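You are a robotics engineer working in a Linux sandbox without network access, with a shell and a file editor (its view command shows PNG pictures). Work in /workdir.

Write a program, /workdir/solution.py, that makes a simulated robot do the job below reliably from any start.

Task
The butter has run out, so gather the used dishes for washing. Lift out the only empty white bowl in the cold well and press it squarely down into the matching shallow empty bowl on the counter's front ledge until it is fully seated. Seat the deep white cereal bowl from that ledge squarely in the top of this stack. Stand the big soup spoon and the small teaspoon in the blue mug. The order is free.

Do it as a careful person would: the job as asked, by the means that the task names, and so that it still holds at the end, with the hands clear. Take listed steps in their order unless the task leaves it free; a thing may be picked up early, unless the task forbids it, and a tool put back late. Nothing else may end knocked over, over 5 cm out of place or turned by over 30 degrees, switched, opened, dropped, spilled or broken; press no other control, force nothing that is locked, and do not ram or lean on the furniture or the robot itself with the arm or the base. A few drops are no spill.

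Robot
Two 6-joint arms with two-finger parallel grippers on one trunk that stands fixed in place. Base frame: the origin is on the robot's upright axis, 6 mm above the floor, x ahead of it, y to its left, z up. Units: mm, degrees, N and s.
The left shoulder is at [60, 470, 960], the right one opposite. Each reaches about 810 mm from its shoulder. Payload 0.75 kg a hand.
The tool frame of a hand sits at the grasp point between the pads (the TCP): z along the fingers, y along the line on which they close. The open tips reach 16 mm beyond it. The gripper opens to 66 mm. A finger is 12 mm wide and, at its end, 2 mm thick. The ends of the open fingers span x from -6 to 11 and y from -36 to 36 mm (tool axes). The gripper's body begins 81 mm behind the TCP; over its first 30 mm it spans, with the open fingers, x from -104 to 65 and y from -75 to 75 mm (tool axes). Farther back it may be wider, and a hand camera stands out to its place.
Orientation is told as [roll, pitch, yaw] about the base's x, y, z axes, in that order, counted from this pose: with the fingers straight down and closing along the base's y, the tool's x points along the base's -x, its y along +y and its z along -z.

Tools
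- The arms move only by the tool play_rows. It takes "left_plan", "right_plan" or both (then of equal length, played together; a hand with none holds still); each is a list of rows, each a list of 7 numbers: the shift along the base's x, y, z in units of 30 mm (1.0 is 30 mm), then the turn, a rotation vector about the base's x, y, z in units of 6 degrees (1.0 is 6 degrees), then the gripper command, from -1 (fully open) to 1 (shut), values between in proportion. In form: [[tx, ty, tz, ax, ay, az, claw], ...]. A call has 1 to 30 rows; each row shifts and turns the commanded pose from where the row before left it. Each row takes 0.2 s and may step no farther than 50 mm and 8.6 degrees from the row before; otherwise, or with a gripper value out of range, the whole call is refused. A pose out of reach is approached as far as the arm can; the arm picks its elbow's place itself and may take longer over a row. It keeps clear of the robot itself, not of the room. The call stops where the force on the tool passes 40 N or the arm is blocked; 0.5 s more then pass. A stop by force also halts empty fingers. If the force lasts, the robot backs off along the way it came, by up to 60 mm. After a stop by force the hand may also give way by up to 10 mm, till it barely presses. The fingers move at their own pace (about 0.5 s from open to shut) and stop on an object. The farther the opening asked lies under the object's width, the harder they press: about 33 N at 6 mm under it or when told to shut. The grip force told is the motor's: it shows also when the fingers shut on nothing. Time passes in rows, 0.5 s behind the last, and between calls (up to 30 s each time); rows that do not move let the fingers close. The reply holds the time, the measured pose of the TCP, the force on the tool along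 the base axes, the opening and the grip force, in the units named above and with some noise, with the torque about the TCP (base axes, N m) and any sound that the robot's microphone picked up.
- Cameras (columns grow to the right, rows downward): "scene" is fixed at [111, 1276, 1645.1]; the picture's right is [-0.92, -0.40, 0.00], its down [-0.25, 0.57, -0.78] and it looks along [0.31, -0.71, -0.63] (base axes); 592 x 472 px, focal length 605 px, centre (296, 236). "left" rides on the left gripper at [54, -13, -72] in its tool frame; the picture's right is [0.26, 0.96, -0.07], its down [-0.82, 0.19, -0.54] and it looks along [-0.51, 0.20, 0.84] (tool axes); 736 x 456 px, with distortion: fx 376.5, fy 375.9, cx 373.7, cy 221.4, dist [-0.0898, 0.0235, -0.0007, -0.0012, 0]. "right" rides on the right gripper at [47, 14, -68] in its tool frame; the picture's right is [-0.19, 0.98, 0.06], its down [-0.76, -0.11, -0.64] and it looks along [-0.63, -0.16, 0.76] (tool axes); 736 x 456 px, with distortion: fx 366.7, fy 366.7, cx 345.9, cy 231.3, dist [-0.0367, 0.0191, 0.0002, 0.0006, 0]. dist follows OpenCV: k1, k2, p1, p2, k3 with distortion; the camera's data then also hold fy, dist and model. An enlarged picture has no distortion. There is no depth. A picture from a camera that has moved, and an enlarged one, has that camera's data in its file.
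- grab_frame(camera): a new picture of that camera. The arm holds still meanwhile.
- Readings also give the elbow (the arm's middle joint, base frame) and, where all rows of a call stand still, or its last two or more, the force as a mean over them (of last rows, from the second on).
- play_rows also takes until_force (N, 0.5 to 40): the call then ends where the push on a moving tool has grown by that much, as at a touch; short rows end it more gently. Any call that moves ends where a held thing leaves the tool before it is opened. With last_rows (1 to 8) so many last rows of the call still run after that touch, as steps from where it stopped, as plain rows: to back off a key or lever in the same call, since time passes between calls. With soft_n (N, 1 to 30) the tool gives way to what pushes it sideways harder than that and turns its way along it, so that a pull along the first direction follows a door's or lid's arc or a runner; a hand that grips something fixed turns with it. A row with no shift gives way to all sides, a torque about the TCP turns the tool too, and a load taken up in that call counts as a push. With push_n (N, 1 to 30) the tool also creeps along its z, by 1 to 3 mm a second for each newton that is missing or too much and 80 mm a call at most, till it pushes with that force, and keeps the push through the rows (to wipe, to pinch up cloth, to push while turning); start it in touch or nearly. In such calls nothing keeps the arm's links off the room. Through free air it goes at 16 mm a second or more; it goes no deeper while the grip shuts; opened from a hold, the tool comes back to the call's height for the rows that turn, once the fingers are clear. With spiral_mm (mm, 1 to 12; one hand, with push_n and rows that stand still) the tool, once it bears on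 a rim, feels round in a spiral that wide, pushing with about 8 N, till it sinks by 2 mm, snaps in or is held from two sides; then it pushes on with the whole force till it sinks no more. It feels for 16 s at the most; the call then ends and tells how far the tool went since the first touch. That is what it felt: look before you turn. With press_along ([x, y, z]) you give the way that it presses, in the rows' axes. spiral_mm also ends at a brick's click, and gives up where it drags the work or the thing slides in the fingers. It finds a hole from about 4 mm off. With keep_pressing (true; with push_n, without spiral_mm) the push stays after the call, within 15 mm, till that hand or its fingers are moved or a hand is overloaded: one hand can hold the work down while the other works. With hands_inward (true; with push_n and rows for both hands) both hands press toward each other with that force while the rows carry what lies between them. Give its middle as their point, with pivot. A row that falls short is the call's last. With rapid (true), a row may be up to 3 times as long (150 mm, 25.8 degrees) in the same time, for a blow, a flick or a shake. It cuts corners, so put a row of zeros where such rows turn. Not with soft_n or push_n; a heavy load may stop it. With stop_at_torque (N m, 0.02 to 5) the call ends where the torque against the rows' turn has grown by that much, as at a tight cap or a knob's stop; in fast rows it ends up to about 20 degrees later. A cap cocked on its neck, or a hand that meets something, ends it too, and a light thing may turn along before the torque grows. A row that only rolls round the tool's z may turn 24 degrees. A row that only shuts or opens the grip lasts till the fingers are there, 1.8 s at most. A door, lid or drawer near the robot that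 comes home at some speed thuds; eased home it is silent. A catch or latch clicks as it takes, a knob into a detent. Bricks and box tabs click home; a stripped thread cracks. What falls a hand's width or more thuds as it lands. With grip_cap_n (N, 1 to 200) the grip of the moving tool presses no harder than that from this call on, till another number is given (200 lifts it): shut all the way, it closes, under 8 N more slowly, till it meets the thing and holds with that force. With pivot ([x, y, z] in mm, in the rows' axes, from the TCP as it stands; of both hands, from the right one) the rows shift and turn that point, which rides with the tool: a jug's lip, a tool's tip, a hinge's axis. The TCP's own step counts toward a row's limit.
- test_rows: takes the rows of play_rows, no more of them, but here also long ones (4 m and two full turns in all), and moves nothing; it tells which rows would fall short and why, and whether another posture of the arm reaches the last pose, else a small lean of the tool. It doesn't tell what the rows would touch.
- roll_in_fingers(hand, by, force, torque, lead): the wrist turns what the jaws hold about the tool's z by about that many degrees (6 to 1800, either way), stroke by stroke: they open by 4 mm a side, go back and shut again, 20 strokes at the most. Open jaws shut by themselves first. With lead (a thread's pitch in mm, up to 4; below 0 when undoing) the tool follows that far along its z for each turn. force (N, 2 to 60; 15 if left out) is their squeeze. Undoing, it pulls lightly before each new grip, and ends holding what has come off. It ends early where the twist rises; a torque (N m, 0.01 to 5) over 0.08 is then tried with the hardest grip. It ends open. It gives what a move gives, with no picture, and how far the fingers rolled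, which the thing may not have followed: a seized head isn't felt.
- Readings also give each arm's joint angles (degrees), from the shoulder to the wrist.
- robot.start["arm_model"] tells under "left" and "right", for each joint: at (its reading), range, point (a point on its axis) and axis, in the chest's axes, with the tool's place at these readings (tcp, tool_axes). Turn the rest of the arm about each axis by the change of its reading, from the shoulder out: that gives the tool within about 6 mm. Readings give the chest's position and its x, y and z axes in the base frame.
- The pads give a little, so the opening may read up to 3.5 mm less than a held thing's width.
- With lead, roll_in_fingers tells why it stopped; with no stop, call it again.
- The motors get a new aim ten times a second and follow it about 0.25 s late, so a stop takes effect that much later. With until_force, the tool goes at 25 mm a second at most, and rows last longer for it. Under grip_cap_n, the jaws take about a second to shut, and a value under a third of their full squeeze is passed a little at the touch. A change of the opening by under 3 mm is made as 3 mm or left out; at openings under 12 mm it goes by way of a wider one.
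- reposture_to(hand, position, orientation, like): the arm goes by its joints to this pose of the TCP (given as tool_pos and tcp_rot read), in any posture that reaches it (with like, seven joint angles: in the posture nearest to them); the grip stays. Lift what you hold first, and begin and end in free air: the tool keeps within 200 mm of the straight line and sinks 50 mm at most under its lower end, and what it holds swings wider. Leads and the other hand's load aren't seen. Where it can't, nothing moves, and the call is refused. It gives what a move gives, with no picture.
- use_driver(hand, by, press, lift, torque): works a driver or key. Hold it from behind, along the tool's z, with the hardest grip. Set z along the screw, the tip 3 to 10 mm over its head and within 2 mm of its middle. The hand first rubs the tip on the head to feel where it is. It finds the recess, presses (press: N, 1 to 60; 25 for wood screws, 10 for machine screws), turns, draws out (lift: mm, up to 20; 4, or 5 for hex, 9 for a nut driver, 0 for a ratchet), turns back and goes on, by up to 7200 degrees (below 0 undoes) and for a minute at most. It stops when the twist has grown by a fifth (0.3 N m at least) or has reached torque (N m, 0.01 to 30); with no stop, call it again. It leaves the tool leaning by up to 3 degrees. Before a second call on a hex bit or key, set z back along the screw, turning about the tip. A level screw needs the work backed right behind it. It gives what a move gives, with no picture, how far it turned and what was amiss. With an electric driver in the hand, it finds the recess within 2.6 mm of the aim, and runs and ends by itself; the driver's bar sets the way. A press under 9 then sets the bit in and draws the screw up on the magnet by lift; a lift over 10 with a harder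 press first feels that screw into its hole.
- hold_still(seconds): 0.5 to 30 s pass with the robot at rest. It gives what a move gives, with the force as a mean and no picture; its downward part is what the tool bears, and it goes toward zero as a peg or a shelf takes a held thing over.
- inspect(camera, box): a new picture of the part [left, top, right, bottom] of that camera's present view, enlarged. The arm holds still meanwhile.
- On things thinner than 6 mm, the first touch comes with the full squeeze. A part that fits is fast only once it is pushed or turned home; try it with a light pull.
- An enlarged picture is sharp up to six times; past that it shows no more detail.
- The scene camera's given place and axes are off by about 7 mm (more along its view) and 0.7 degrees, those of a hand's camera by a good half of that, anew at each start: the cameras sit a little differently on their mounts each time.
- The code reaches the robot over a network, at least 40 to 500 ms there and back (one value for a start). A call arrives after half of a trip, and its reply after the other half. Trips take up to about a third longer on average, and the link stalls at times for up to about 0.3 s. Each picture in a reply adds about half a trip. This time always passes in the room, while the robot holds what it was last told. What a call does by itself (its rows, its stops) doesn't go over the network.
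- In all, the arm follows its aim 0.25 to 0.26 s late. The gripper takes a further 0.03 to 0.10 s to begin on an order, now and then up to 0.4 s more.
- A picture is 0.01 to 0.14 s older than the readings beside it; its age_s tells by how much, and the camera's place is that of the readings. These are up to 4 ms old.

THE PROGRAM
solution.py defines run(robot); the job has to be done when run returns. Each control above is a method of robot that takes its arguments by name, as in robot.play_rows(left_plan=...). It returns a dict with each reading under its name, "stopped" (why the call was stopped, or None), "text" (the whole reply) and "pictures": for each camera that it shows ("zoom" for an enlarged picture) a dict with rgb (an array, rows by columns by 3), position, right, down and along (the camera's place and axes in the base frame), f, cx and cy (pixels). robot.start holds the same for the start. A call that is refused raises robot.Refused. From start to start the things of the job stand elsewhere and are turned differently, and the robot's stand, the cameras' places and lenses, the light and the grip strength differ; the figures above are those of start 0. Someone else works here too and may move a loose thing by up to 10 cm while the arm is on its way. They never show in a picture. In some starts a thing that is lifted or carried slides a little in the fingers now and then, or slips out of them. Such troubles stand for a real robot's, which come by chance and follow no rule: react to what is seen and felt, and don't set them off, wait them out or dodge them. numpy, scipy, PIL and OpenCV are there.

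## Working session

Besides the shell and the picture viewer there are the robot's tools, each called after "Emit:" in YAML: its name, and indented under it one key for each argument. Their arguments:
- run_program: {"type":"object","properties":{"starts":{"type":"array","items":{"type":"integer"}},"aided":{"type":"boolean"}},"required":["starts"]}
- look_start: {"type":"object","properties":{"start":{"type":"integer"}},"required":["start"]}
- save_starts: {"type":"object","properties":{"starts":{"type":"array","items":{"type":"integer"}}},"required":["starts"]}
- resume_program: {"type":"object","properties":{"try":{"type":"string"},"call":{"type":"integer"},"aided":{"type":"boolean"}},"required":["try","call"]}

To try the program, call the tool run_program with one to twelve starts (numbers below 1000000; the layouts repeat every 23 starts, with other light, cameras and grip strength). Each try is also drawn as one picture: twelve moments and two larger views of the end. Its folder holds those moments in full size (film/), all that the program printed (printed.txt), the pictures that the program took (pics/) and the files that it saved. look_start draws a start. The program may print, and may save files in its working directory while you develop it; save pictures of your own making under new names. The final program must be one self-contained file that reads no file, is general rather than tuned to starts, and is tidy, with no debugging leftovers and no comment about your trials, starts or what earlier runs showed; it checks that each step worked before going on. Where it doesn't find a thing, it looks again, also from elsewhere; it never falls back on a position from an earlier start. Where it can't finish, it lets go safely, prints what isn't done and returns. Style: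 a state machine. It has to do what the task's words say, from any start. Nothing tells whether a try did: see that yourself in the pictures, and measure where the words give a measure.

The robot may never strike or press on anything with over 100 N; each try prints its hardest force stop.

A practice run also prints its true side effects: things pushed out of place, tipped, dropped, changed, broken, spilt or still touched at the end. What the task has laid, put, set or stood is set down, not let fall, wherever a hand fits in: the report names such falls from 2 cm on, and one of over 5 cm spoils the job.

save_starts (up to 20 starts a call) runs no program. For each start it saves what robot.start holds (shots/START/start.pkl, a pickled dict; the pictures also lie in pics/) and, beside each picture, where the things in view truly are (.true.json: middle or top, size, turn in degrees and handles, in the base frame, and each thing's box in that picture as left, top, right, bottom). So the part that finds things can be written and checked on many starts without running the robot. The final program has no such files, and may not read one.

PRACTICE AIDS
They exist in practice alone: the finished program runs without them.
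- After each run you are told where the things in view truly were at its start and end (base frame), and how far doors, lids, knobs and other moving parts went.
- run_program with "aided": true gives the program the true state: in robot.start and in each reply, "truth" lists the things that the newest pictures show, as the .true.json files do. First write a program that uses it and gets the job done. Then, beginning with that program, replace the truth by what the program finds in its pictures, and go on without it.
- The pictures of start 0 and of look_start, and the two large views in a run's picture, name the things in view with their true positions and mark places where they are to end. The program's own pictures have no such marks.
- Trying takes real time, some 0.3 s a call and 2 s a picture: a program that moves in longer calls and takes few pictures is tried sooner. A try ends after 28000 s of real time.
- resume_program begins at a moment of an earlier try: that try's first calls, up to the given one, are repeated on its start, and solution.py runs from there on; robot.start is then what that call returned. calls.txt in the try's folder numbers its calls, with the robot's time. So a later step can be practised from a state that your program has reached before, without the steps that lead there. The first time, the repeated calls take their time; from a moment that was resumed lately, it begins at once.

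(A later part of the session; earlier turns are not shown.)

Emit:
run_program:
  starts: [135,136,137,138,139,140,141,142,143,144,145,146]

```text
start 135: the program ran to its end; ended at 395 s after 242 calls; force stops 3, the hardest at 40 N; side effects: none; picture: runs/049_start135/film.png
truly, at the start (base frame, mm): butter bowl middle [608.0, 589.0, 799.0], turned -89.0 degrees; spare bowl top [404.0, 543.0, 914.0], turned -87.0 degrees; cereal bowl middle [410.0, 727.0, 942.0], turned 173.0 degrees; butter bowl top [608.0, 589.0, 780.0], turned -89.0 degrees; soup spoon middle [319.0, 357.0, 917.0], turned 73.0 degrees; teaspoon middle [339.0, 189.0, 915.0], turned -95.0 degrees; spare bowl middle [404.0, 543.0, 933.0], turned -87.0 degrees; mug middle [436.0, 314.0, 955.0], turned -108.0 degrees; foil lid middle [572.0, 394.0, 835.0], its own corners [[544.0, 387.0, 837.0], [584.0, 366.0, 844.0], [600.0, 400.0, 834.0], [561.0, 419.0, 827.0]], 100% lying open; foil lid middle [588.0, 437.0, 839.0], its own corners [[564.0, 434.0, 824.0], [581.0, 419.0, 864.0], [613.0, 441.0, 855.0], [595.0, 454.0, 817.0]], 64% lying open; foil lid middle [585.0, 467.0, 833.0], its own corners [[563.0, 485.0, 827.0], [572.0, 440.0, 824.0], [607.0, 450.0, 840.0], [596.0, 492.0, 842.0]], 100% lying open; cream cheese portion middle [592.0, 431.0, 835.0], turned -38.0 degrees; foil lid middle [601.0, 399.0, 836.0], its own corners [[592.0, 383.0, 858.0], [612.0, 423.0, 852.0], [611.0, 415.0, 814.0], [591.0, 377.0, 821.0]], 21% lying open; cream cheese portion middle [609.0, 395.0, 836.0], turned 62.0 degrees; foil lid middle [592.0, 429.0, 819.0], its own corners [[564.0, 421.0, 819.0], [603.0, 405.0, 836.0], [620.0, 437.0, 820.0], [582.0, 451.0, 804.0]], 100%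 lying open; foil lid middle [628.0, 426.0, 834.0], its own corners [[629.0, 455.0, 833.0], [612.0, 421.0, 808.0], [627.0, 397.0, 835.0], [644.0, 431.0, 858.0]], 69% lying open
truly, at the end (base frame, mm): butter bowl middle [404.0, 544.0, 943.0], turned -57.0 degrees; spare bowl top [404.0, 545.0, 914.0], turned -86.0 degrees; cereal bowl middle [404.0, 544.0, 959.0], turned 170.0 degrees; butter bowl top [404.0, 544.0, 925.0], turned -57.0 degrees; soup spoon middle [458.0, 360.0, 995.0], turned -123.0 degrees; mug top [442.0, 331.0, 915.0], turned -108.0 degrees; teaspoon middle [463.0, 349.0, 983.0], turned -124.0 degrees; spare bowl middle [404.0, 545.0, 933.0], turned -86.0 degrees; mug middle [436.0, 314.0, 955.0], turned -108.0 degrees; tumbler middle [574.0, -659.0, 957.0], turned -85.0 degrees; mug middle [651.0, -492.0, 955.0], turned -105.0 degrees; foil lid middle [572.0, 394.0, 835.0], its own corners [[544.0, 387.0, 837.0], [584.0, 366.0, 844.0], [600.0, 400.0, 834.0], [561.0, 419.0, 827.0]], 100% lying open; foil lid middle [588.0, 437.0, 839.0], its own corners [[564.0, 434.0, 824.0], [581.0, 419.0, 864.0], [613.0, 441.0, 854.0], [595.0, 455.0, 817.0]], 64% lying open; foil lid middle [585.0, 467.0, 833.0], its own corners [[563.0, 485.0, 827.0], [572.0, 440.0, 824.0], [607.0, 450.0, 840.0], [596.0, 492.0, 842.0]], 100% lying open; kitchen scale tare button middle [586.0, -228.0, 927.0], slid to -0.0 (shut 0.0, open 2.0); foil lid middle [592.0, 429.0, 819.0], its own corners [[564.0, 421.0, 819.0], [603.0, 405.0, 836.0], [620.0, 437.0, 820.0], [582.0, 451.0, 804.0]], 100% lying open
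truly, parts that move: kitchen scale tare button slides from 0 (shut) to 2 (open) mm: -0 at the start, -0 to -0 on the way, -0 at the end; fridge thermostat turns from -75 (shut) to 75 (open) degrees: -25 at the start, -25 to -25 on the way, -25 at the end
Setback: the teaspoon is not seen where it was
Setback: the teaspoon is not where it was
Setback: the left hand has lost its hold
All done.

start 136: the program ran to its end; ended at 348 s after 198 calls; force stops 3, the hardest at 40 N; side effects: none; picture: runs/049_start136/film.png
truly, at the start (base frame, mm): butter bowl middle [619.0, 634.0, 787.0], turned -83.0 degrees; spare bowl top [440.0, 592.0, 902.0], turned -178.0 degrees; cereal bowl middle [363.0, 778.0, 930.0], turned -104.0 degrees; butter bowl top [619.0, 634.0, 768.0], turned -83.0 degrees; soup spoon middle [354.0, 454.0, 906.0], turned -170.0 degrees; mug top [435.0, 389.0, 903.0], turned -65.0 degrees; teaspoon middle [527.0, 214.0, 903.0], turned 86.0 degrees; mug middle [443.0, 373.0, 944.0], turned -65.0 degrees; spare bowl middle [440.0, 592.0, 921.0], turned -178.0 degrees; foil lid middle [580.0, 442.0, 824.0], its own corners [[552.0, 435.0, 826.0], [593.0, 415.0, 833.0], [608.0, 450.0, 822.0], [569.0, 467.0, 816.0]], 100% lying open; foil lid middle [595.0, 486.0, 828.0], its own corners [[571.0, 483.0, 813.0], [588.0, 468.0, 852.0], [619.0, 490.0, 843.0], [601.0, 504.0, 806.0]], 64% lying open; cream cheese portion middle [599.0, 480.0, 824.0], turned -37.0 degrees; foil lid middle [591.0, 516.0, 822.0], its own corners [[568.0, 533.0, 815.0], [579.0, 489.0, 812.0], [613.0, 499.0, 828.0], [601.0, 541.0, 831.0]], 100% lying open; foil lid middle [609.0, 448.0, 825.0], its own corners [[600.0, 432.0, 847.0], [620.0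, 473.0, 841.0], [619.0, 464.0, 802.0], [600.0, 426.0, 810.0]], 21% lying open; cream cheese portion middle [594.0, 517.0, 814.0], turned -74.0 degrees; cream cheese portion middle [617.0, 445.0, 825.0], turned 64.0 degrees
truly, at the end (base frame, mm): butter bowl middle [436.0, 595.0, 930.0], turned -16.0 degrees; cereal bowl middle [436.0, 595.0, 945.0], turned 119.0 degrees; soup spoon middle [446.0, 412.0, 976.0], turned -126.0 degrees; mug top [435.0, 389.0, 903.0], turned -65.0 degrees; teaspoon middle [459.0, 399.0, 970.0], turned -169.0 degrees; mug middle [443.0, 373.0, 944.0], turned -65.0 degrees; spare bowl middle [436.0, 595.0, 921.0], turned -176.0 degrees; tumbler middle [613.0, -610.0, 941.0], turned -84.0 degrees; foil lid middle [580.0, 442.0, 824.0], its own corners [[552.0, 435.0, 826.0], [593.0, 415.0, 833.0], [608.0, 450.0, 822.0], [569.0, 467.0, 816.0]], 100% lying open; foil lid middle [595.0, 486.0, 828.0], its own corners [[571.0, 483.0, 813.0], [588.0, 468.0, 852.0], [620.0, 490.0, 843.0], [602.0, 504.0, 806.0]], 64% lying open; mug middle [685.0, -441.0, 944.0], turned -104.0 degrees
truly, parts that move: fridge thermostat turns from -75 (shut) to 75 (open) degrees: -25 at the start, -25 to -25 on the way, -25 at the end
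All done.

start 137: the program ran to its end; ended at 348 s after 203 calls; force stops 0; side effects: none; picture: runs/049_start137/film.png
truly, at the start (base frame, mm): butter bowl middle [695.0, 240.0, 787.0], turned -90.0 degrees; spare bowl top [518.0, 205.0, 902.0], turned -78.0 degrees; cereal bowl middle [526.0, 396.0, 930.0], turned -175.0 degrees; butter bowl top [695.0, 240.0, 768.0], turned -90.0 degrees; soup spoon middle [361.0, 84.0, 905.0], turned -92.0 degrees; teaspoon middle [357.0, -138.0, 903.0], turned -82.0 degrees; spare bowl middle [518.0, 205.0, 921.0], turned -78.0 degrees; cold well thermostat middle [324.0, 439.0, 786.0], turned to -25.0 degrees (shut -75.0, open 75.0); kitchen scale tare button middle [608.0, -481.0, 915.0], slid to -0.0 (shut 0.0, open 2.0); cooling switch middle [336.0, 524.0, 789.0], turned to 10.0 degrees (shut -10.0, open 10.0); mug middle [484.0, -130.0, 943.0], turned -78.0 degrees
truly, at the end (base frame, mm): butter bowl middle [511.0, 205.0, 929.0], turned -39.0 degrees; spare bowl top [511.0, 205.0, 902.0], turned -79.0 degrees; cereal bowl middle [511.0, 205.0, 945.0], turned 152.0 degrees; butter bowl top [511.0, 205.0, 911.0], turned -39.0 degrees; soup spoon middle [491.0, -88.0, 977.0], turned -102.0 degrees; mug top [481.0, -113.0, 903.0], turned -78.0 degrees; teaspoon middle [479.0, -87.0, 969.0], turned -81.0 degrees; kitchen scale tare button middle [608.0, -481.0, 915.0], slid to -0.0 (shut 0.0, open 2.0); spare bowl middle [511.0, 205.0, 921.0], turned -79.0 degrees
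truly, parts that move: cold well thermostat turns from -75 (shut) to 75 (open) degrees: -25 at the start, -25 to -25 on the way, -25 at the end; kitchen scale tare button slides from 0 (shut) to 2 (open) mm: -0 at the start, -0 to -0 on the way, -0 at the end; cooling switch turns from -10 (shut) to 10 (open) degrees: 10 at the start, 10 to 10 on the way, 10 at the end; glass cupboard drawer slides from 0 (shut) to 475 (open) mm: 0 at the start, 0 to 0 on the way, 0 at the end; fridge thermostat turns from -75 (shut) to 75 (open) degrees: -25 at the start, -25 to -25 on the way, -25 at the end
All done.

start 138: the program ran to its end; ended at 342 s after 190 calls; force stops 0; side effects: none; picture: runs/049_start138/film.png
truly, at the start (base frame, mm): butter bowl middle [557.0, 789.0, 785.0], turned -49.0 degrees; spare bowl top [418.0, 620.0, 900.0], turned -54.0 degrees; cereal bowl middle [319.0, 795.0, 928.0], turned 67.0 degrees; butter bowl top [557.0, 789.0, 766.0], turned -49.0 degrees; soup spoon middle [385.0, 460.0, 903.0], turned 122.0 degrees; teaspoon middle [684.0, 271.0, 901.0], turned 113.0 degrees; mug middle [523.0, 513.0, 941.0], turned -17.0 degrees; spare bowl middle [418.0, 620.0, 919.0], turned -54.0 degrees; fridge switch middle [425.0, 352.0, 786.0], turned to 10.0 degrees (shut -10.0, open 10.0); fridge thermostat middle [474.0, 282.0, 784.0], turned to -25.0 degrees (shut -75.0, open 75.0)
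truly, at the end (base frame, mm): butter bowl middle [411.0, 622.0, 927.0], turned -14.0 degrees; spare bowl top [411.0, 622.0, 900.0], turned -54.0 degrees; cereal bowl middle [411.0, 622.0, 943.0], turned 122.0 degrees; butter bowl top [411.0, 622.0, 908.0], turned -14.0 degrees; soup spoon middle [524.0, 504.0, 974.0], turned 156.0 degrees; mug top [504.0, 519.0, 901.0], turned -18.0 degrees; teaspoon middle [506.0, 550.0, 970.0], turned -140.0 degrees; spare bowl middle [411.0, 622.0, 919.0], turned -54.0 degrees; mug middle [521.0, 514.0, 941.0], turned -18.0 degrees
truly, parts that move: fridge switch turns from -10 (shut) to 10 (open) degrees: 10 at the start, 10 to 10 on the way, 10 at the end; fridge thermostat turns from -75 (shut) to 75 (open) degrees: -25 at the start, -25 to -25 on the way, -25 at the end; kitchen scale tare button slides from 0 (shut) to 2 (open) mm: -0 at the start, -0 to -0 on the way, -0 at the end
All done.

start 139: the program ran to its end; ended at 396 s after 231 calls; force stops 0; side effects: none; picture: runs/049_start139/film.png
truly, at the start (base frame, mm): butter bowl middle [605.0, -307.0, 783.0], turned -96.0 degrees; spare bowl top [375.0, -329.0, 899.0], turned -101.0 degrees; cereal bowl middle [416.0, -142.0, 927.0], turned -106.0 degrees; butter bowl top [605.0, -307.0, 765.0], turned -96.0 degrees; soup spoon middle [343.0, -773.0, 902.0], turned -156.0 degrees; mug top [394.0, -615.0, 900.0], turned 66.0 degrees; teaspoon middle [287.0, -593.0, 900.0], turned -133.0 degrees; spare bowl middle [375.0, -329.0, 917.0], turned -101.0 degrees; side plate middle [429.0, 376.0, 933.0], turned -100.0 degrees; side plate middle [429.0, 376.0, 927.0], turned -105.0 degrees; side plate middle [429.0, 376.0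, 921.0], turned -93.0 degrees; side plate middle [429.0, 376.0, 915.0], turned -93.0 degrees; side plate middle [429.0, 376.0, 909.0], turned -99.0 degrees; side plate middle [429.0, 376.0, 903.0], turned -113.0 degrees; mug middle [401.0, -599.0, 940.0], turned 66.0 degrees; plate cupboard drawer middle [516.0, 418.0, 772.0], slid to 0.0 (shut 0.0, open 475.0)
truly, at the end (base frame, mm): butter bowl middle [374.0, -327.0, 926.0], turned 58.0 degrees; spare bowl top [374.0, -327.0, 899.0], turned -102.0 degrees; cereal bowl middle [375.0, -327.0, 941.0], turned 16.0 degrees; butter bowl top [374.0, -327.0, 907.0], turned 58.0 degrees; soup spoon middle [411.0, -585.0, 981.0], turned -135.0 degrees; teaspoon middle [397.0, -641.0, 966.0], turned 96.0 degrees; side plate middle [429.0, 376.0, 933.0], turned -100.0 degrees; mug middle [401.0, -599.0, 940.0], turned 66.0 degrees; side plate middle [429.0, 376.0, 927.0], turned -105.0 degrees; side plate middle [429.0, 376.0, 921.0], turned -93.0 degrees; spare bowl middle [374.0, -327.0, 917.0], turned -102.0 degrees; side plate middle [429.0, 376.0, 915.0], turned -93.0 degrees; side plate middle [429.0, 376.0, 909.0], turned -99.0 degrees; side plate middle [429.0, 376.0, 903.0], turned -113.0 degrees; foil lid middle [549.0, -499.0, 820.0], its own corners [[521.0, -501.0, 822.0], [556.0, -528.0, 829.0], [578.0, -497.0, 818.0], [543.0, -472.0, 812.0]], 100% lying open; foil lid middle [573.0, -458.0, 824.0], its own corners [[548.0, -457.0, 809.0], [562.0, -475.0, 848.0], [597.0, -460.0, 839.0], [582.0, -443.0, 802.0]], 65% lying open
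truly, parts that move: plate cupboard drawer slides from 0 (shut) to 475 (open) mm: 0 at the start, 0 to 0 on the way, 0 at the end; cold well thermostat turns from -75 (shut) to 75 (open) degrees: -25 at the start, -25 to -25 on the way, -25 at the end; fridge thermostat turns from -75 (shut) to 75 (open) degrees: -25 at the start, -25 to -25 on the way, -25 at the end; kitchen scale tare button slides from 0 (shut) to 2 (open) mm: -0 at the start, -0 to -0 on the way, -0 at the end
All done.

start 140: the program ran to its end; ended at 412 s after 209 calls; force stops 2, the hardest at 40 N; side effects: none; picture: runs/049_start140/film.png
truly, at the start (base frame, mm): butter bowl middle [655.0, -315.0, 790.0], turned -93.0 degrees; spare bowl top [472.0, -337.0, 905.0], turned -93.0 degrees; cereal bowl middle [481.0, -138.0, 933.0], turned -172.0 degrees; butter bowl top [655.0, -315.0, 771.0], turned -93.0 degrees; soup spoon middle [311.0, -553.0, 909.0], turned -60.0 degrees; mug top [468.0, -629.0, 906.0], turned 93.0 degrees; teaspoon middle [307.0, -750.0, 907.0], turned -141.0 degrees; side plate middle [491.0, 377.0, 940.0], turned -101.0 degrees; side plate middle [490.0, 377.0, 934.0], turned -106.0 degrees; side plate middle [490.0, 377.0, 928.0], turned -95.0 degrees; side plate middle [491.0, 377.0, 922.0], turned -94.0 degrees; side plate middle [491.0, 378.0, 916.0], turned -100.0 degrees; spare bowl middle [472.0, -337.0, 924.0], turned -93.0 degrees; side plate middle [490.0, 377.0, 909.0], turned -114.0 degrees; mug middle [467.0, -612.0, 947.0], turned 93.0 degrees; fridge switch middle [256.0, -522.0, 792.0], turned to 10.0 degrees (shut -10.0, open 10.0)
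truly, at the end (base frame, mm): butter bowl middle [471.0, -335.0, 933.0], turned -30.0 degrees; spare bowl top [471.0, -335.0, 905.0], turned -90.0 degrees; cereal bowl middle [472.0, -334.0, 948.0], turned -175.0 degrees; butter bowl top [472.0, -335.0, 914.0], turned -30.0 degrees; soup spoon middle [480.0, -653.0, 980.0], turned 131.0 degrees; mug top [468.0, -629.0, 906.0], turned 93.0 degrees; teaspoon middle [494.0, -620.0, 974.0], turned -166.0 degrees; side plate middle [491.0, 377.0, 940.0], turned -101.0 degrees; side plate middle [490.0, 377.0, 934.0], turned -106.0 degrees; side plate middle [490.0, 377.0, 928.0], turned -95.0 degrees; mug middle [467.0, -612.0, 947.0], turned 93.0 degrees; side plate middle [491.0, 377.0, 922.0], turned -94.0 degrees; spare bowl middle [471.0, -335.0, 924.0], turned -90.0 degrees; side plate middle [491.0, 378.0, 916.0], turned -100.0 degrees; side plate middle [490.0, 377.0, 909.0], turned -114.0 degrees; foil lid middle [590.0, -500.0, 827.0], its own corners [[561.0, -501.0, 829.0], [596.0, -529.0, 836.0], [619.0, -499.0, 825.0], [584.0, -473.0, 819.0]], 100% lying open
truly, parts that move: fridge switch turns from -10 (shut) to 10 (open) degrees: 10 at the start, 10 to 10 on the way, 10 at the end; kitchen scale tare button slides from 0 (shut) to 2 (open) mm: -0 at the start, -0 to -0 on the way, -0 at the end; fridge thermostat turns from -75 (shut) to 75 (open) degrees: -25 at the start, -25 to -25 on the way, -25 at the end
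All done.

start 141: the program ran to its end; ended at 439 s after 239 calls; force stops 0; side effects: none; picture: runs/049_start141/film.png
truly, at the start (base frame, mm): butter bowl middle [616.0, 367.0, 781.0], turned -91.0 degrees; spare bowl top [364.0, 311.0, 896.0], turned 88.0 degrees; cereal bowl middle [436.0, 526.0, 924.0], turned 100.0 degrees; butter bowl top [616.0, 367.0, 762.0], turned -91.0 degrees; soup spoon middle [331.0, -108.0, 900.0], turned 135.0 degrees; teaspoon middle [331.0, 143.0, 897.0], turned -155.0 degrees; spare bowl middle [364.0, 311.0, 915.0], turned 88.0 degrees; mug middle [455.0, 119.0, 938.0], turned -104.0 degrees; glass cupboard drawer middle [476.0, -500.0, 770.0], slid to 0.0 (shut 0.0, open 475.0); kitchen scale tare button middle [664.0, -440.0, 909.0], slid to -0.0 (shut 0.0, open 2.0); foil lid middle [582.0, 246.0, 816.0], its own corners [[561.0, 264.0, 809.0], [568.0, 219.0, 806.0], [603.0, 227.0, 822.0], [594.0, 270.0, 825.0]], 100% lying open; mug middle [605.0, -716.0, 938.0], turned -108.0 degrees; cream cheese portion middle [585.0, 247.0, 808.0], turned -78.0 degrees
truly, at the end (base frame, mm): butter bowl middle [364.0, 311.0, 924.0], turned -70.0 degrees; cereal bowl middle [364.0, 311.0, 940.0], turned -5.0 degrees; butter bowl top [364.0, 311.0, 905.0], turned -70.0 degrees; soup spoon middle [482.0, 148.0, 970.0], turned -162.0 degrees; teaspoon middle [486.0, 133.0, 964.0], turned 165.0 degrees; spare bowl middle [364.0, 311.0, 915.0], turned 88.0 degrees; glass cupboard drawer middle [476.0, -500.0, 770.0], slid to 0.0 (shut 0.0, open 475.0); mug middle [455.0, 119.0, 938.0], turned -104.0 degrees; kitchen scale tare button middle [664.0, -440.0, 909.0], slid to -0.0 (shut 0.0, open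 2.0)
truly, parts that move: glass cupboard drawer slides from 0 (shut) to 475 (open) mm: 0 at the start, 0 to 0 on the way, 0 at the end; kitchen scale tare button slides from 0 (shut) to 2 (open) mm: -0 at the start, -0 to -0 on the way, -0 at the end
Setback: the left hand has lost its hold
All done.

start 142: the program ran to its end; ended at 359 s after 209 calls; force stops 3, the hardest at 40 N; side effects: none; picture: runs/049_start142/film.png
truly, at the start (base frame, mm): butter bowl middle [715.0, 315.0, 800.0], turned -91.0 degrees; spare bowl top [500.0, 294.0, 915.0], turned -97.0 degrees; cereal bowl middle [518.0, 474.0, 943.0], turned 100.0 degrees; butter bowl top [715.0, 315.0, 781.0], turned -91.0 degrees; soup spoon middle [368.0, 107.0, 919.0], turned 78.0 degrees; mug top [523.0, 62.0, 916.0], turned 82.0 degrees; teaspoon middle [543.0, -170.0, 917.0], turned 108.0 degrees; spare bowl middle [500.0, 294.0, 934.0], turned -97.0 degrees; mug middle [525.0, 80.0, 957.0], turned 82.0 degrees; fridge switch middle [318.0, 93.0, 802.0], turned to 10.0 degrees (shut -10.0, open 10.0); glass cupboard drawer middle [486.0, -531.0, 789.0], slid to 0.0 (shut 0.0, open 475.0); cold well thermostat middle [343.0, 527.0, 800.0], turned to -25.0 degrees (shut -75.0, open 75.0)
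truly, at the end (base frame, mm): butter bowl middle [492.0, 296.0, 945.0], turned -23.0 degrees; cereal bowl middle [492.0, 296.0, 960.0], turned -77.0 degrees; soup spoon middle [535.0, 32.0, 995.0], turned 122.0 degrees; mug top [523.0, 62.0, 916.0], turned 82.0 degrees; teaspoon middle [548.0, 76.0, 984.0], turned -148.0 degrees; spare bowl middle [491.0, 296.0, 934.0], turned -96.0 degrees; glass cupboard drawer middle [486.0, -531.0, 789.0], slid to 0.0 (shut 0.0, open 475.0)
truly, parts that move: fridge switch turns from -10 (shut) to 10 (open) degrees: 10 at the start, 10 to 10 on the way, 10 at the end; glass cupboard drawer slides from 0 (shut) to 475 (open) mm: 0 at the start, 0 to 0 on the way, 0 at the end; cold well thermostat turns from -75 (shut) to 75 (open) degrees: -25 at the start, -25 to -25 on the way, -25 at the end; kitchen scale tare button slides from 0 (shut) to 2 (open) mm: -0 at the start, -0 to -0 on the way, -0 at the end; fridge thermostat turns from -75 (shut) to 75 (open) degrees: -25 at the start, -25 to -25 on the way, -25 at the end
All done.

start 143: the program ran to its end; ended at 402 s after 200 calls; force stops 4, the hardest at 40 N; side effects: none; picture: runs/049_start143/film.png
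truly, at the start (base frame, mm): butter bowl middle [709.0, 299.0, 784.0], turned -91.0 degrees; spare bowl top [496.0, 231.0, 899.0], turned -85.0 degrees; cereal bowl middle [478.0, 411.0, 927.0], turned 97.0 degrees; butter bowl top [709.0, 299.0, 765.0], turned -91.0 degrees; soup spoon middle [447.0, -198.0, 902.0], turned -95.0 degrees; mug top [567.0, 3.0, 900.0], turned 57.0 degrees; teaspoon middle [409.0, -19.0, 900.0], turned 128.0 degrees; spare bowl middle [496.0, 231.0, 918.0], turned -85.0 degrees; fridge thermostat middle [344.0, -68.0, 783.0], turned to -25.0 degrees (shut -75.0, open 75.0); fridge switch middle [344.0, 18.0, 785.0], turned to 10.0 degrees (shut -10.0, open 10.0); mug middle [577.0, 18.0, 940.0], turned 57.0 degrees
truly, at the end (base frame, mm): butter bowl middle [495.0, 234.0, 926.0], turned -46.0 degrees; spare bowl top [495.0, 234.0, 899.0], turned -86.0 degrees; cereal bowl middle [495.0, 234.0, 942.0], turned 66.0 degrees; butter bowl top [495.0, 234.0, 907.0], turned -46.0 degrees; soup spoon middle [571.0, 29.0, 973.0], turned -112.0 degrees; teaspoon middle [592.0, 9.0, 966.0], turned -171.0 degrees; spare bowl middle [495.0, 234.0, 918.0], turned -86.0 degrees; kitchen scale tare button middle [659.0, -438.0, 912.0], slid to -0.0 (shut 0.0, open 2.0)
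truly, parts that move: fridge thermostat turns from -75 (shut) to 75 (open) degrees: -25 at the start, -25 to -25 on the way, -25 at the end; fridge switch turns from -10 (shut) to 10 (open) degrees: 10 at the start, 10 to 10 on the way, 10 at the end; kitchen scale tare button slides from 0 (shut) to 2 (open) mm: -0 at the start, -0 to -0 on the way, -0 at the end; cold well thermostat turns from -75 (shut) to 75 (open) degrees: -25 at the start, -25 to -25 on the way, -25 at the end; cooling switch turns from -10 (shut) to 10 (open) degrees: 10 at the start, 10 to 10 on the way, 10 at the end
All done.

start 144: the program ran to its end; ended at 328 s after 183 calls; force stops 2, the hardest at 40 N; side effects: none; picture: runs/049_start144/film.png
truly, at the start (base frame, mm): butter bowl middle [630.0, -377.0, 781.0], turned -93.0 degrees; spare bowl top [450.0, -391.0, 896.0], turned 177.0 degrees; cereal bowl middle [454.0, -211.0, 924.0], turned 170.0 degrees; butter bowl top [630.0, -377.0, 762.0], turned -93.0 degrees; soup spoon middle [299.0, -456.0, 899.0], turned 79.0 degrees; mug top [412.0, -619.0, 897.0], turned -40.0 degrees; teaspoon middle [378.0, -809.0, 897.0], turned 0.0 degrees; spare bowl middle [450.0, -391.0, 915.0], turned 177.0 degrees; side plate middle [397.0, 255.0, 931.0], turned -127.0 degrees; side plate middle [397.0, 255.0, 925.0], turned -132.0 degrees; side plate middle [397.0, 255.0, 919.0], turned -120.0 degrees; side plate middle [397.0, 255.0, 912.0], turned -120.0 degrees; side plate middle [397.0, 255.0, 906.0], turned -126.0 degrees; side plate middle [397.0, 255.0, 900.0], turned -140.0 degrees; mug middle [426.0, -630.0, 938.0], turned -40.0 degrees; side plate middle [701.0, 396.0, 900.0], turned -95.0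 degrees
truly, at the end (base frame, mm): butter bowl middle [449.0, -389.0, 925.0], turned -26.0 degrees; cereal bowl middle [450.0, -389.0, 941.0], turned -164.0 degrees; butter bowl top [449.0, -389.0, 906.0], turned -26.0 degrees; soup spoon middle [436.0, -606.0, 972.0], turned -155.0 degrees; mug top [412.0, -619.0, 897.0], turned -40.0 degrees; teaspoon middle [436.0, -624.0, 963.0], turned 168.0 degrees; mug middle [426.0, -630.0, 938.0], turned -40.0 degrees; spare bowl middle [449.0, -389.0, 915.0], turned 180.0 degrees; side plate middle [397.0, 255.0, 931.0], turned -127.0 degrees; side plate middle [397.0, 255.0, 925.0], turned -132.0 degrees; side plate middle [397.0, 255.0, 919.0], turned -120.0 degrees; side plate middle [397.0, 255.0, 912.0], turned -120.0 degrees; side plate middle [397.0, 255.0, 906.0], turned -126.0 degrees; side plate middle [397.0, 255.0, 900.0], turned -140.0 degrees; fridge thermostat middle [222.0, -683.0, 780.0], turned to -25.0 degrees (shut -75.0, open 75.0); foil lid middle [572.0, -569.0, 815.0], its own corners [[544.0, -573.0, 821.0], [580.0, -599.0, 818.0], [600.0, -566.0, 809.0], [564.0, -542.0, 813.0]], 100% lying open
truly, parts that move: kitchen scale tare button slides from 0 (shut) to 2 (open) mm: -0 at the start, -0 to -0 on the way, -0 at the end; fridge thermostat turns from -75 (shut) to 75 (open) degrees: -25 at the start, -25 to -25 on the way, -25 at the end
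Setback: the soup spoon is not seen where it was
All done.

start 145: the program ran to its end; ended at 434 s after 236 calls; force stops 0; side effects: none; picture: runs/049_start145/film.png
truly, at the start (base frame, mm): butter bowl middle [617.0, -295.0, 798.0], turned -94.0 degrees; spare bowl top [460.0, -340.0, 913.0], turned -15.0 degrees; cereal bowl middle [456.0, -135.0, 941.0], turned -128.0 degrees; butter bowl top [617.0, -295.0, 779.0], turned -94.0 degrees; soup spoon middle [256.0, -448.0, 917.0], turned 93.0 degrees; teaspoon middle [353.0, -819.0, 914.0], turned 141.0 degrees; mug middle [418.0, -534.0, 955.0], turned -74.0 degrees; side plate middle [443.0, 364.0, 948.0], turned -156.0 degrees; side plate middle [443.0, 365.0, 942.0], turned -161.0 degrees; side plate middle [443.0, 364.0, 936.0], turned -150.0 degrees; side plate middle [443.0, 364.0, 930.0], turned -149.0 degrees; side plate middle [444.0, 364.0, 924.0], turned -155.0 degrees; side plate middle [443.0, 365.0, 917.0], turned -169.0 degrees; spare bowl middle [460.0, -340.0, 932.0], turned -15.0 degrees; side plate middle [675.0, 477.0, 917.0], turned -94.0 degrees; foil lid middle [561.0, -489.0, 835.0], its own corners [[532.0, -491.0, 837.0], [568.0, -518.0, 844.0], [590.0, -486.0, 833.0], [554.0, -462.0, 827.0]], 100% lying open
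truly, at the end (base frame, mm): butter bowl middle [462.0, -342.0, 943.0], turned -87.0 degrees; spare bowl top [462.0, -344.0, 913.0], turned -13.0 degrees; cereal bowl middle [462.0, -342.0, 959.0], turned 51.0 degrees; butter bowl top [462.0, -342.0, 924.0], turned -87.0 degrees; soup spoon middle [425.0, -550.0, 996.0], turned 126.0 degrees; teaspoon middle [423.0, -493.0, 980.0], turned -103.0 degrees; mug middle [418.0, -534.0, 955.0], turned -74.0 degrees; side plate middle [443.0, 364.0, 948.0], turned -156.0 degrees; side plate middle [443.0, 365.0, 942.0], turned -161.0 degrees; side plate middle [443.0, 364.0, 936.0], turned -150.0 degrees; side plate middle [443.0, 364.0, 930.0], turned -149.0 degrees; side plate middle [444.0, 364.0, 924.0], turned -155.0 degrees; side plate middle [443.0, 365.0, 917.0], turned -169.0 degrees; spare bowl middle [462.0, -344.0, 932.0], turned -13.0 degrees; foil lid middle [561.0, -489.0, 835.0], its own corners [[532.0, -491.0, 837.0], [568.0, -518.0, 844.0], [590.0, -486.0, 833.0], [554.0, -462.0, 827.0]], 100% lying open; foil lid middle [583.0, -448.0, 839.0], its own corners [[559.0, -447.0, 824.0], [573.0, -465.0, 863.0], [608.0, -448.0, 854.0], [593.0, -432.0, 817.0]], 64% lying open
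truly, parts that move: plate cupboard drawer slides from 0 (shut) to 475 (open) mm: 0 at the start, 0 to 0 on the way, 0 at the end; fridge switch turns from -10 (shut) to 10 (open) degrees: 10 at the start, 10 to 10 on the way, 10 at the end; cold well thermostat turns from -75 (shut) to 75 (open) degrees: -25 at the start, -25 to -25 on the way, -25 at the end; fridge thermostat turns from -75 (shut) to 75 (open) degrees: -25 at the start, -25 to -25 on the way, -25 at the end
Setback: the teaspoon is not seen where it was
Setback: the teaspoon is not seen where it was
All done.

start 146: the program ran to its end; ended at 447 s after 237 calls; force stops 8, the hardest at 40 N; side effects: none; picture: runs/049_start146/film.png
truly, at the start (base frame, mm): butter bowl middle [707.0, 335.0, 781.0], turned -89.0 degrees; spare bowl top [506.0, 290.0, 896.0], turned -90.0 degrees; cereal bowl middle [536.0, 475.0, 924.0], turned -101.0 degrees; butter bowl top [707.0, 335.0, 762.0], turned -89.0 degrees; soup spoon middle [517.0, -135.0, 899.0], turned 77.0 degrees; teaspoon middle [379.0, 11.0, 897.0], turned -81.0 degrees; spare bowl middle [506.0, 290.0, 915.0], turned -90.0 degrees; mug middle [539.0, 134.0, 937.0], turned -105.0 degrees; cold well thermostat middle [344.0, 539.0, 780.0], turned to -25.0 degrees (shut -75.0, open 75.0); kitchen scale tare button middle [640.0, -454.0, 909.0], slid to -0.0 (shut 0.0, open 2.0); foil lid middle [678.0, 213.0, 815.0], its own corners [[659.0, 234.0, 809.0], [662.0, 189.0, 806.0], [698.0, 193.0, 822.0], [693.0, 236.0, 824.0]], 100% lying open; foil lid middle [678.0, 183.0, 822.0], its own corners [[653.0, 184.0, 806.0], [668.0, 166.0, 846.0], [702.0, 183.0, 837.0], [687.0, 199.0, 799.0]], 64% lying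 open; foil lid middle [655.0, 142.0, 817.0], its own corners [[627.0, 140.0, 819.0], [663.0, 114.0, 827.0], [684.0, 145.0, 816.0], [648.0, 169.0, 809.0]], 100% lying open; glass cupboard drawer middle [498.0, -518.0, 770.0], slid to 0.0 (shut 0.0, open 475.0); cream cheese portion middle [680.0, 177.0, 817.0], turned -46.0 degrees
truly, at the end (base frame, mm): butter bowl middle [496.0, 295.0, 923.0], turned -9.0 degrees; cereal bowl middle [496.0, 296.0, 939.0], turned 71.0 degrees; butter bowl top [496.0, 295.0, 905.0], turned -9.0 degrees; soup spoon middle [556.0, 121.0, 976.0], turned 127.0 degrees; teaspoon middle [571.0, 152.0, 964.0], turned 178.0 degrees; spare bowl middle [496.0, 295.0, 915.0], turned -89.0 degrees; kitchen scale tare button middle [640.0, -454.0, 909.0], slid to -0.0 (shut 0.0, open 2.0); glass cupboard drawer middle [498.0, -518.0, 770.0], slid to 0.0 (shut 0.0, open 475.0)
truly, parts that move: cold well thermostat turns from -75 (shut) to 75 (open) degrees: -25 at the start, -25 to -25 on the way, -25 at the end; kitchen scale tare button slides from 0 (shut) to 2 (open) mm: -0 at the start, -0 to -0 on the way, -0 at the end; glass cupboard drawer slides from 0 (shut) to 475 (open) mm: 0 at the start, 0 to 0 on the way, 0 at the end; cooling switch turns from -10 (shut) to 10 (open) degrees: 10 at the start, 10 to 10 on the way, 10 at the end; fridge thermostat turns from -75 (shut) to 75 (open) degrees: -25 at the start, -25 to -25 on the way, -25 at the end
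All done.
```

```bash
cd /workdir && md5sum solution.py solution_049.py && wc -l solution.py && grep -n -i -E "truth|open\(|pickle|imwrite|\.save\(" solution.py | head
```

```text
7ac7fcd6a278f973f74da811e94edf59  solution.py
7ac7fcd6a278f973f74da811e94edf59  solution_049.py
2161 solution.py
```

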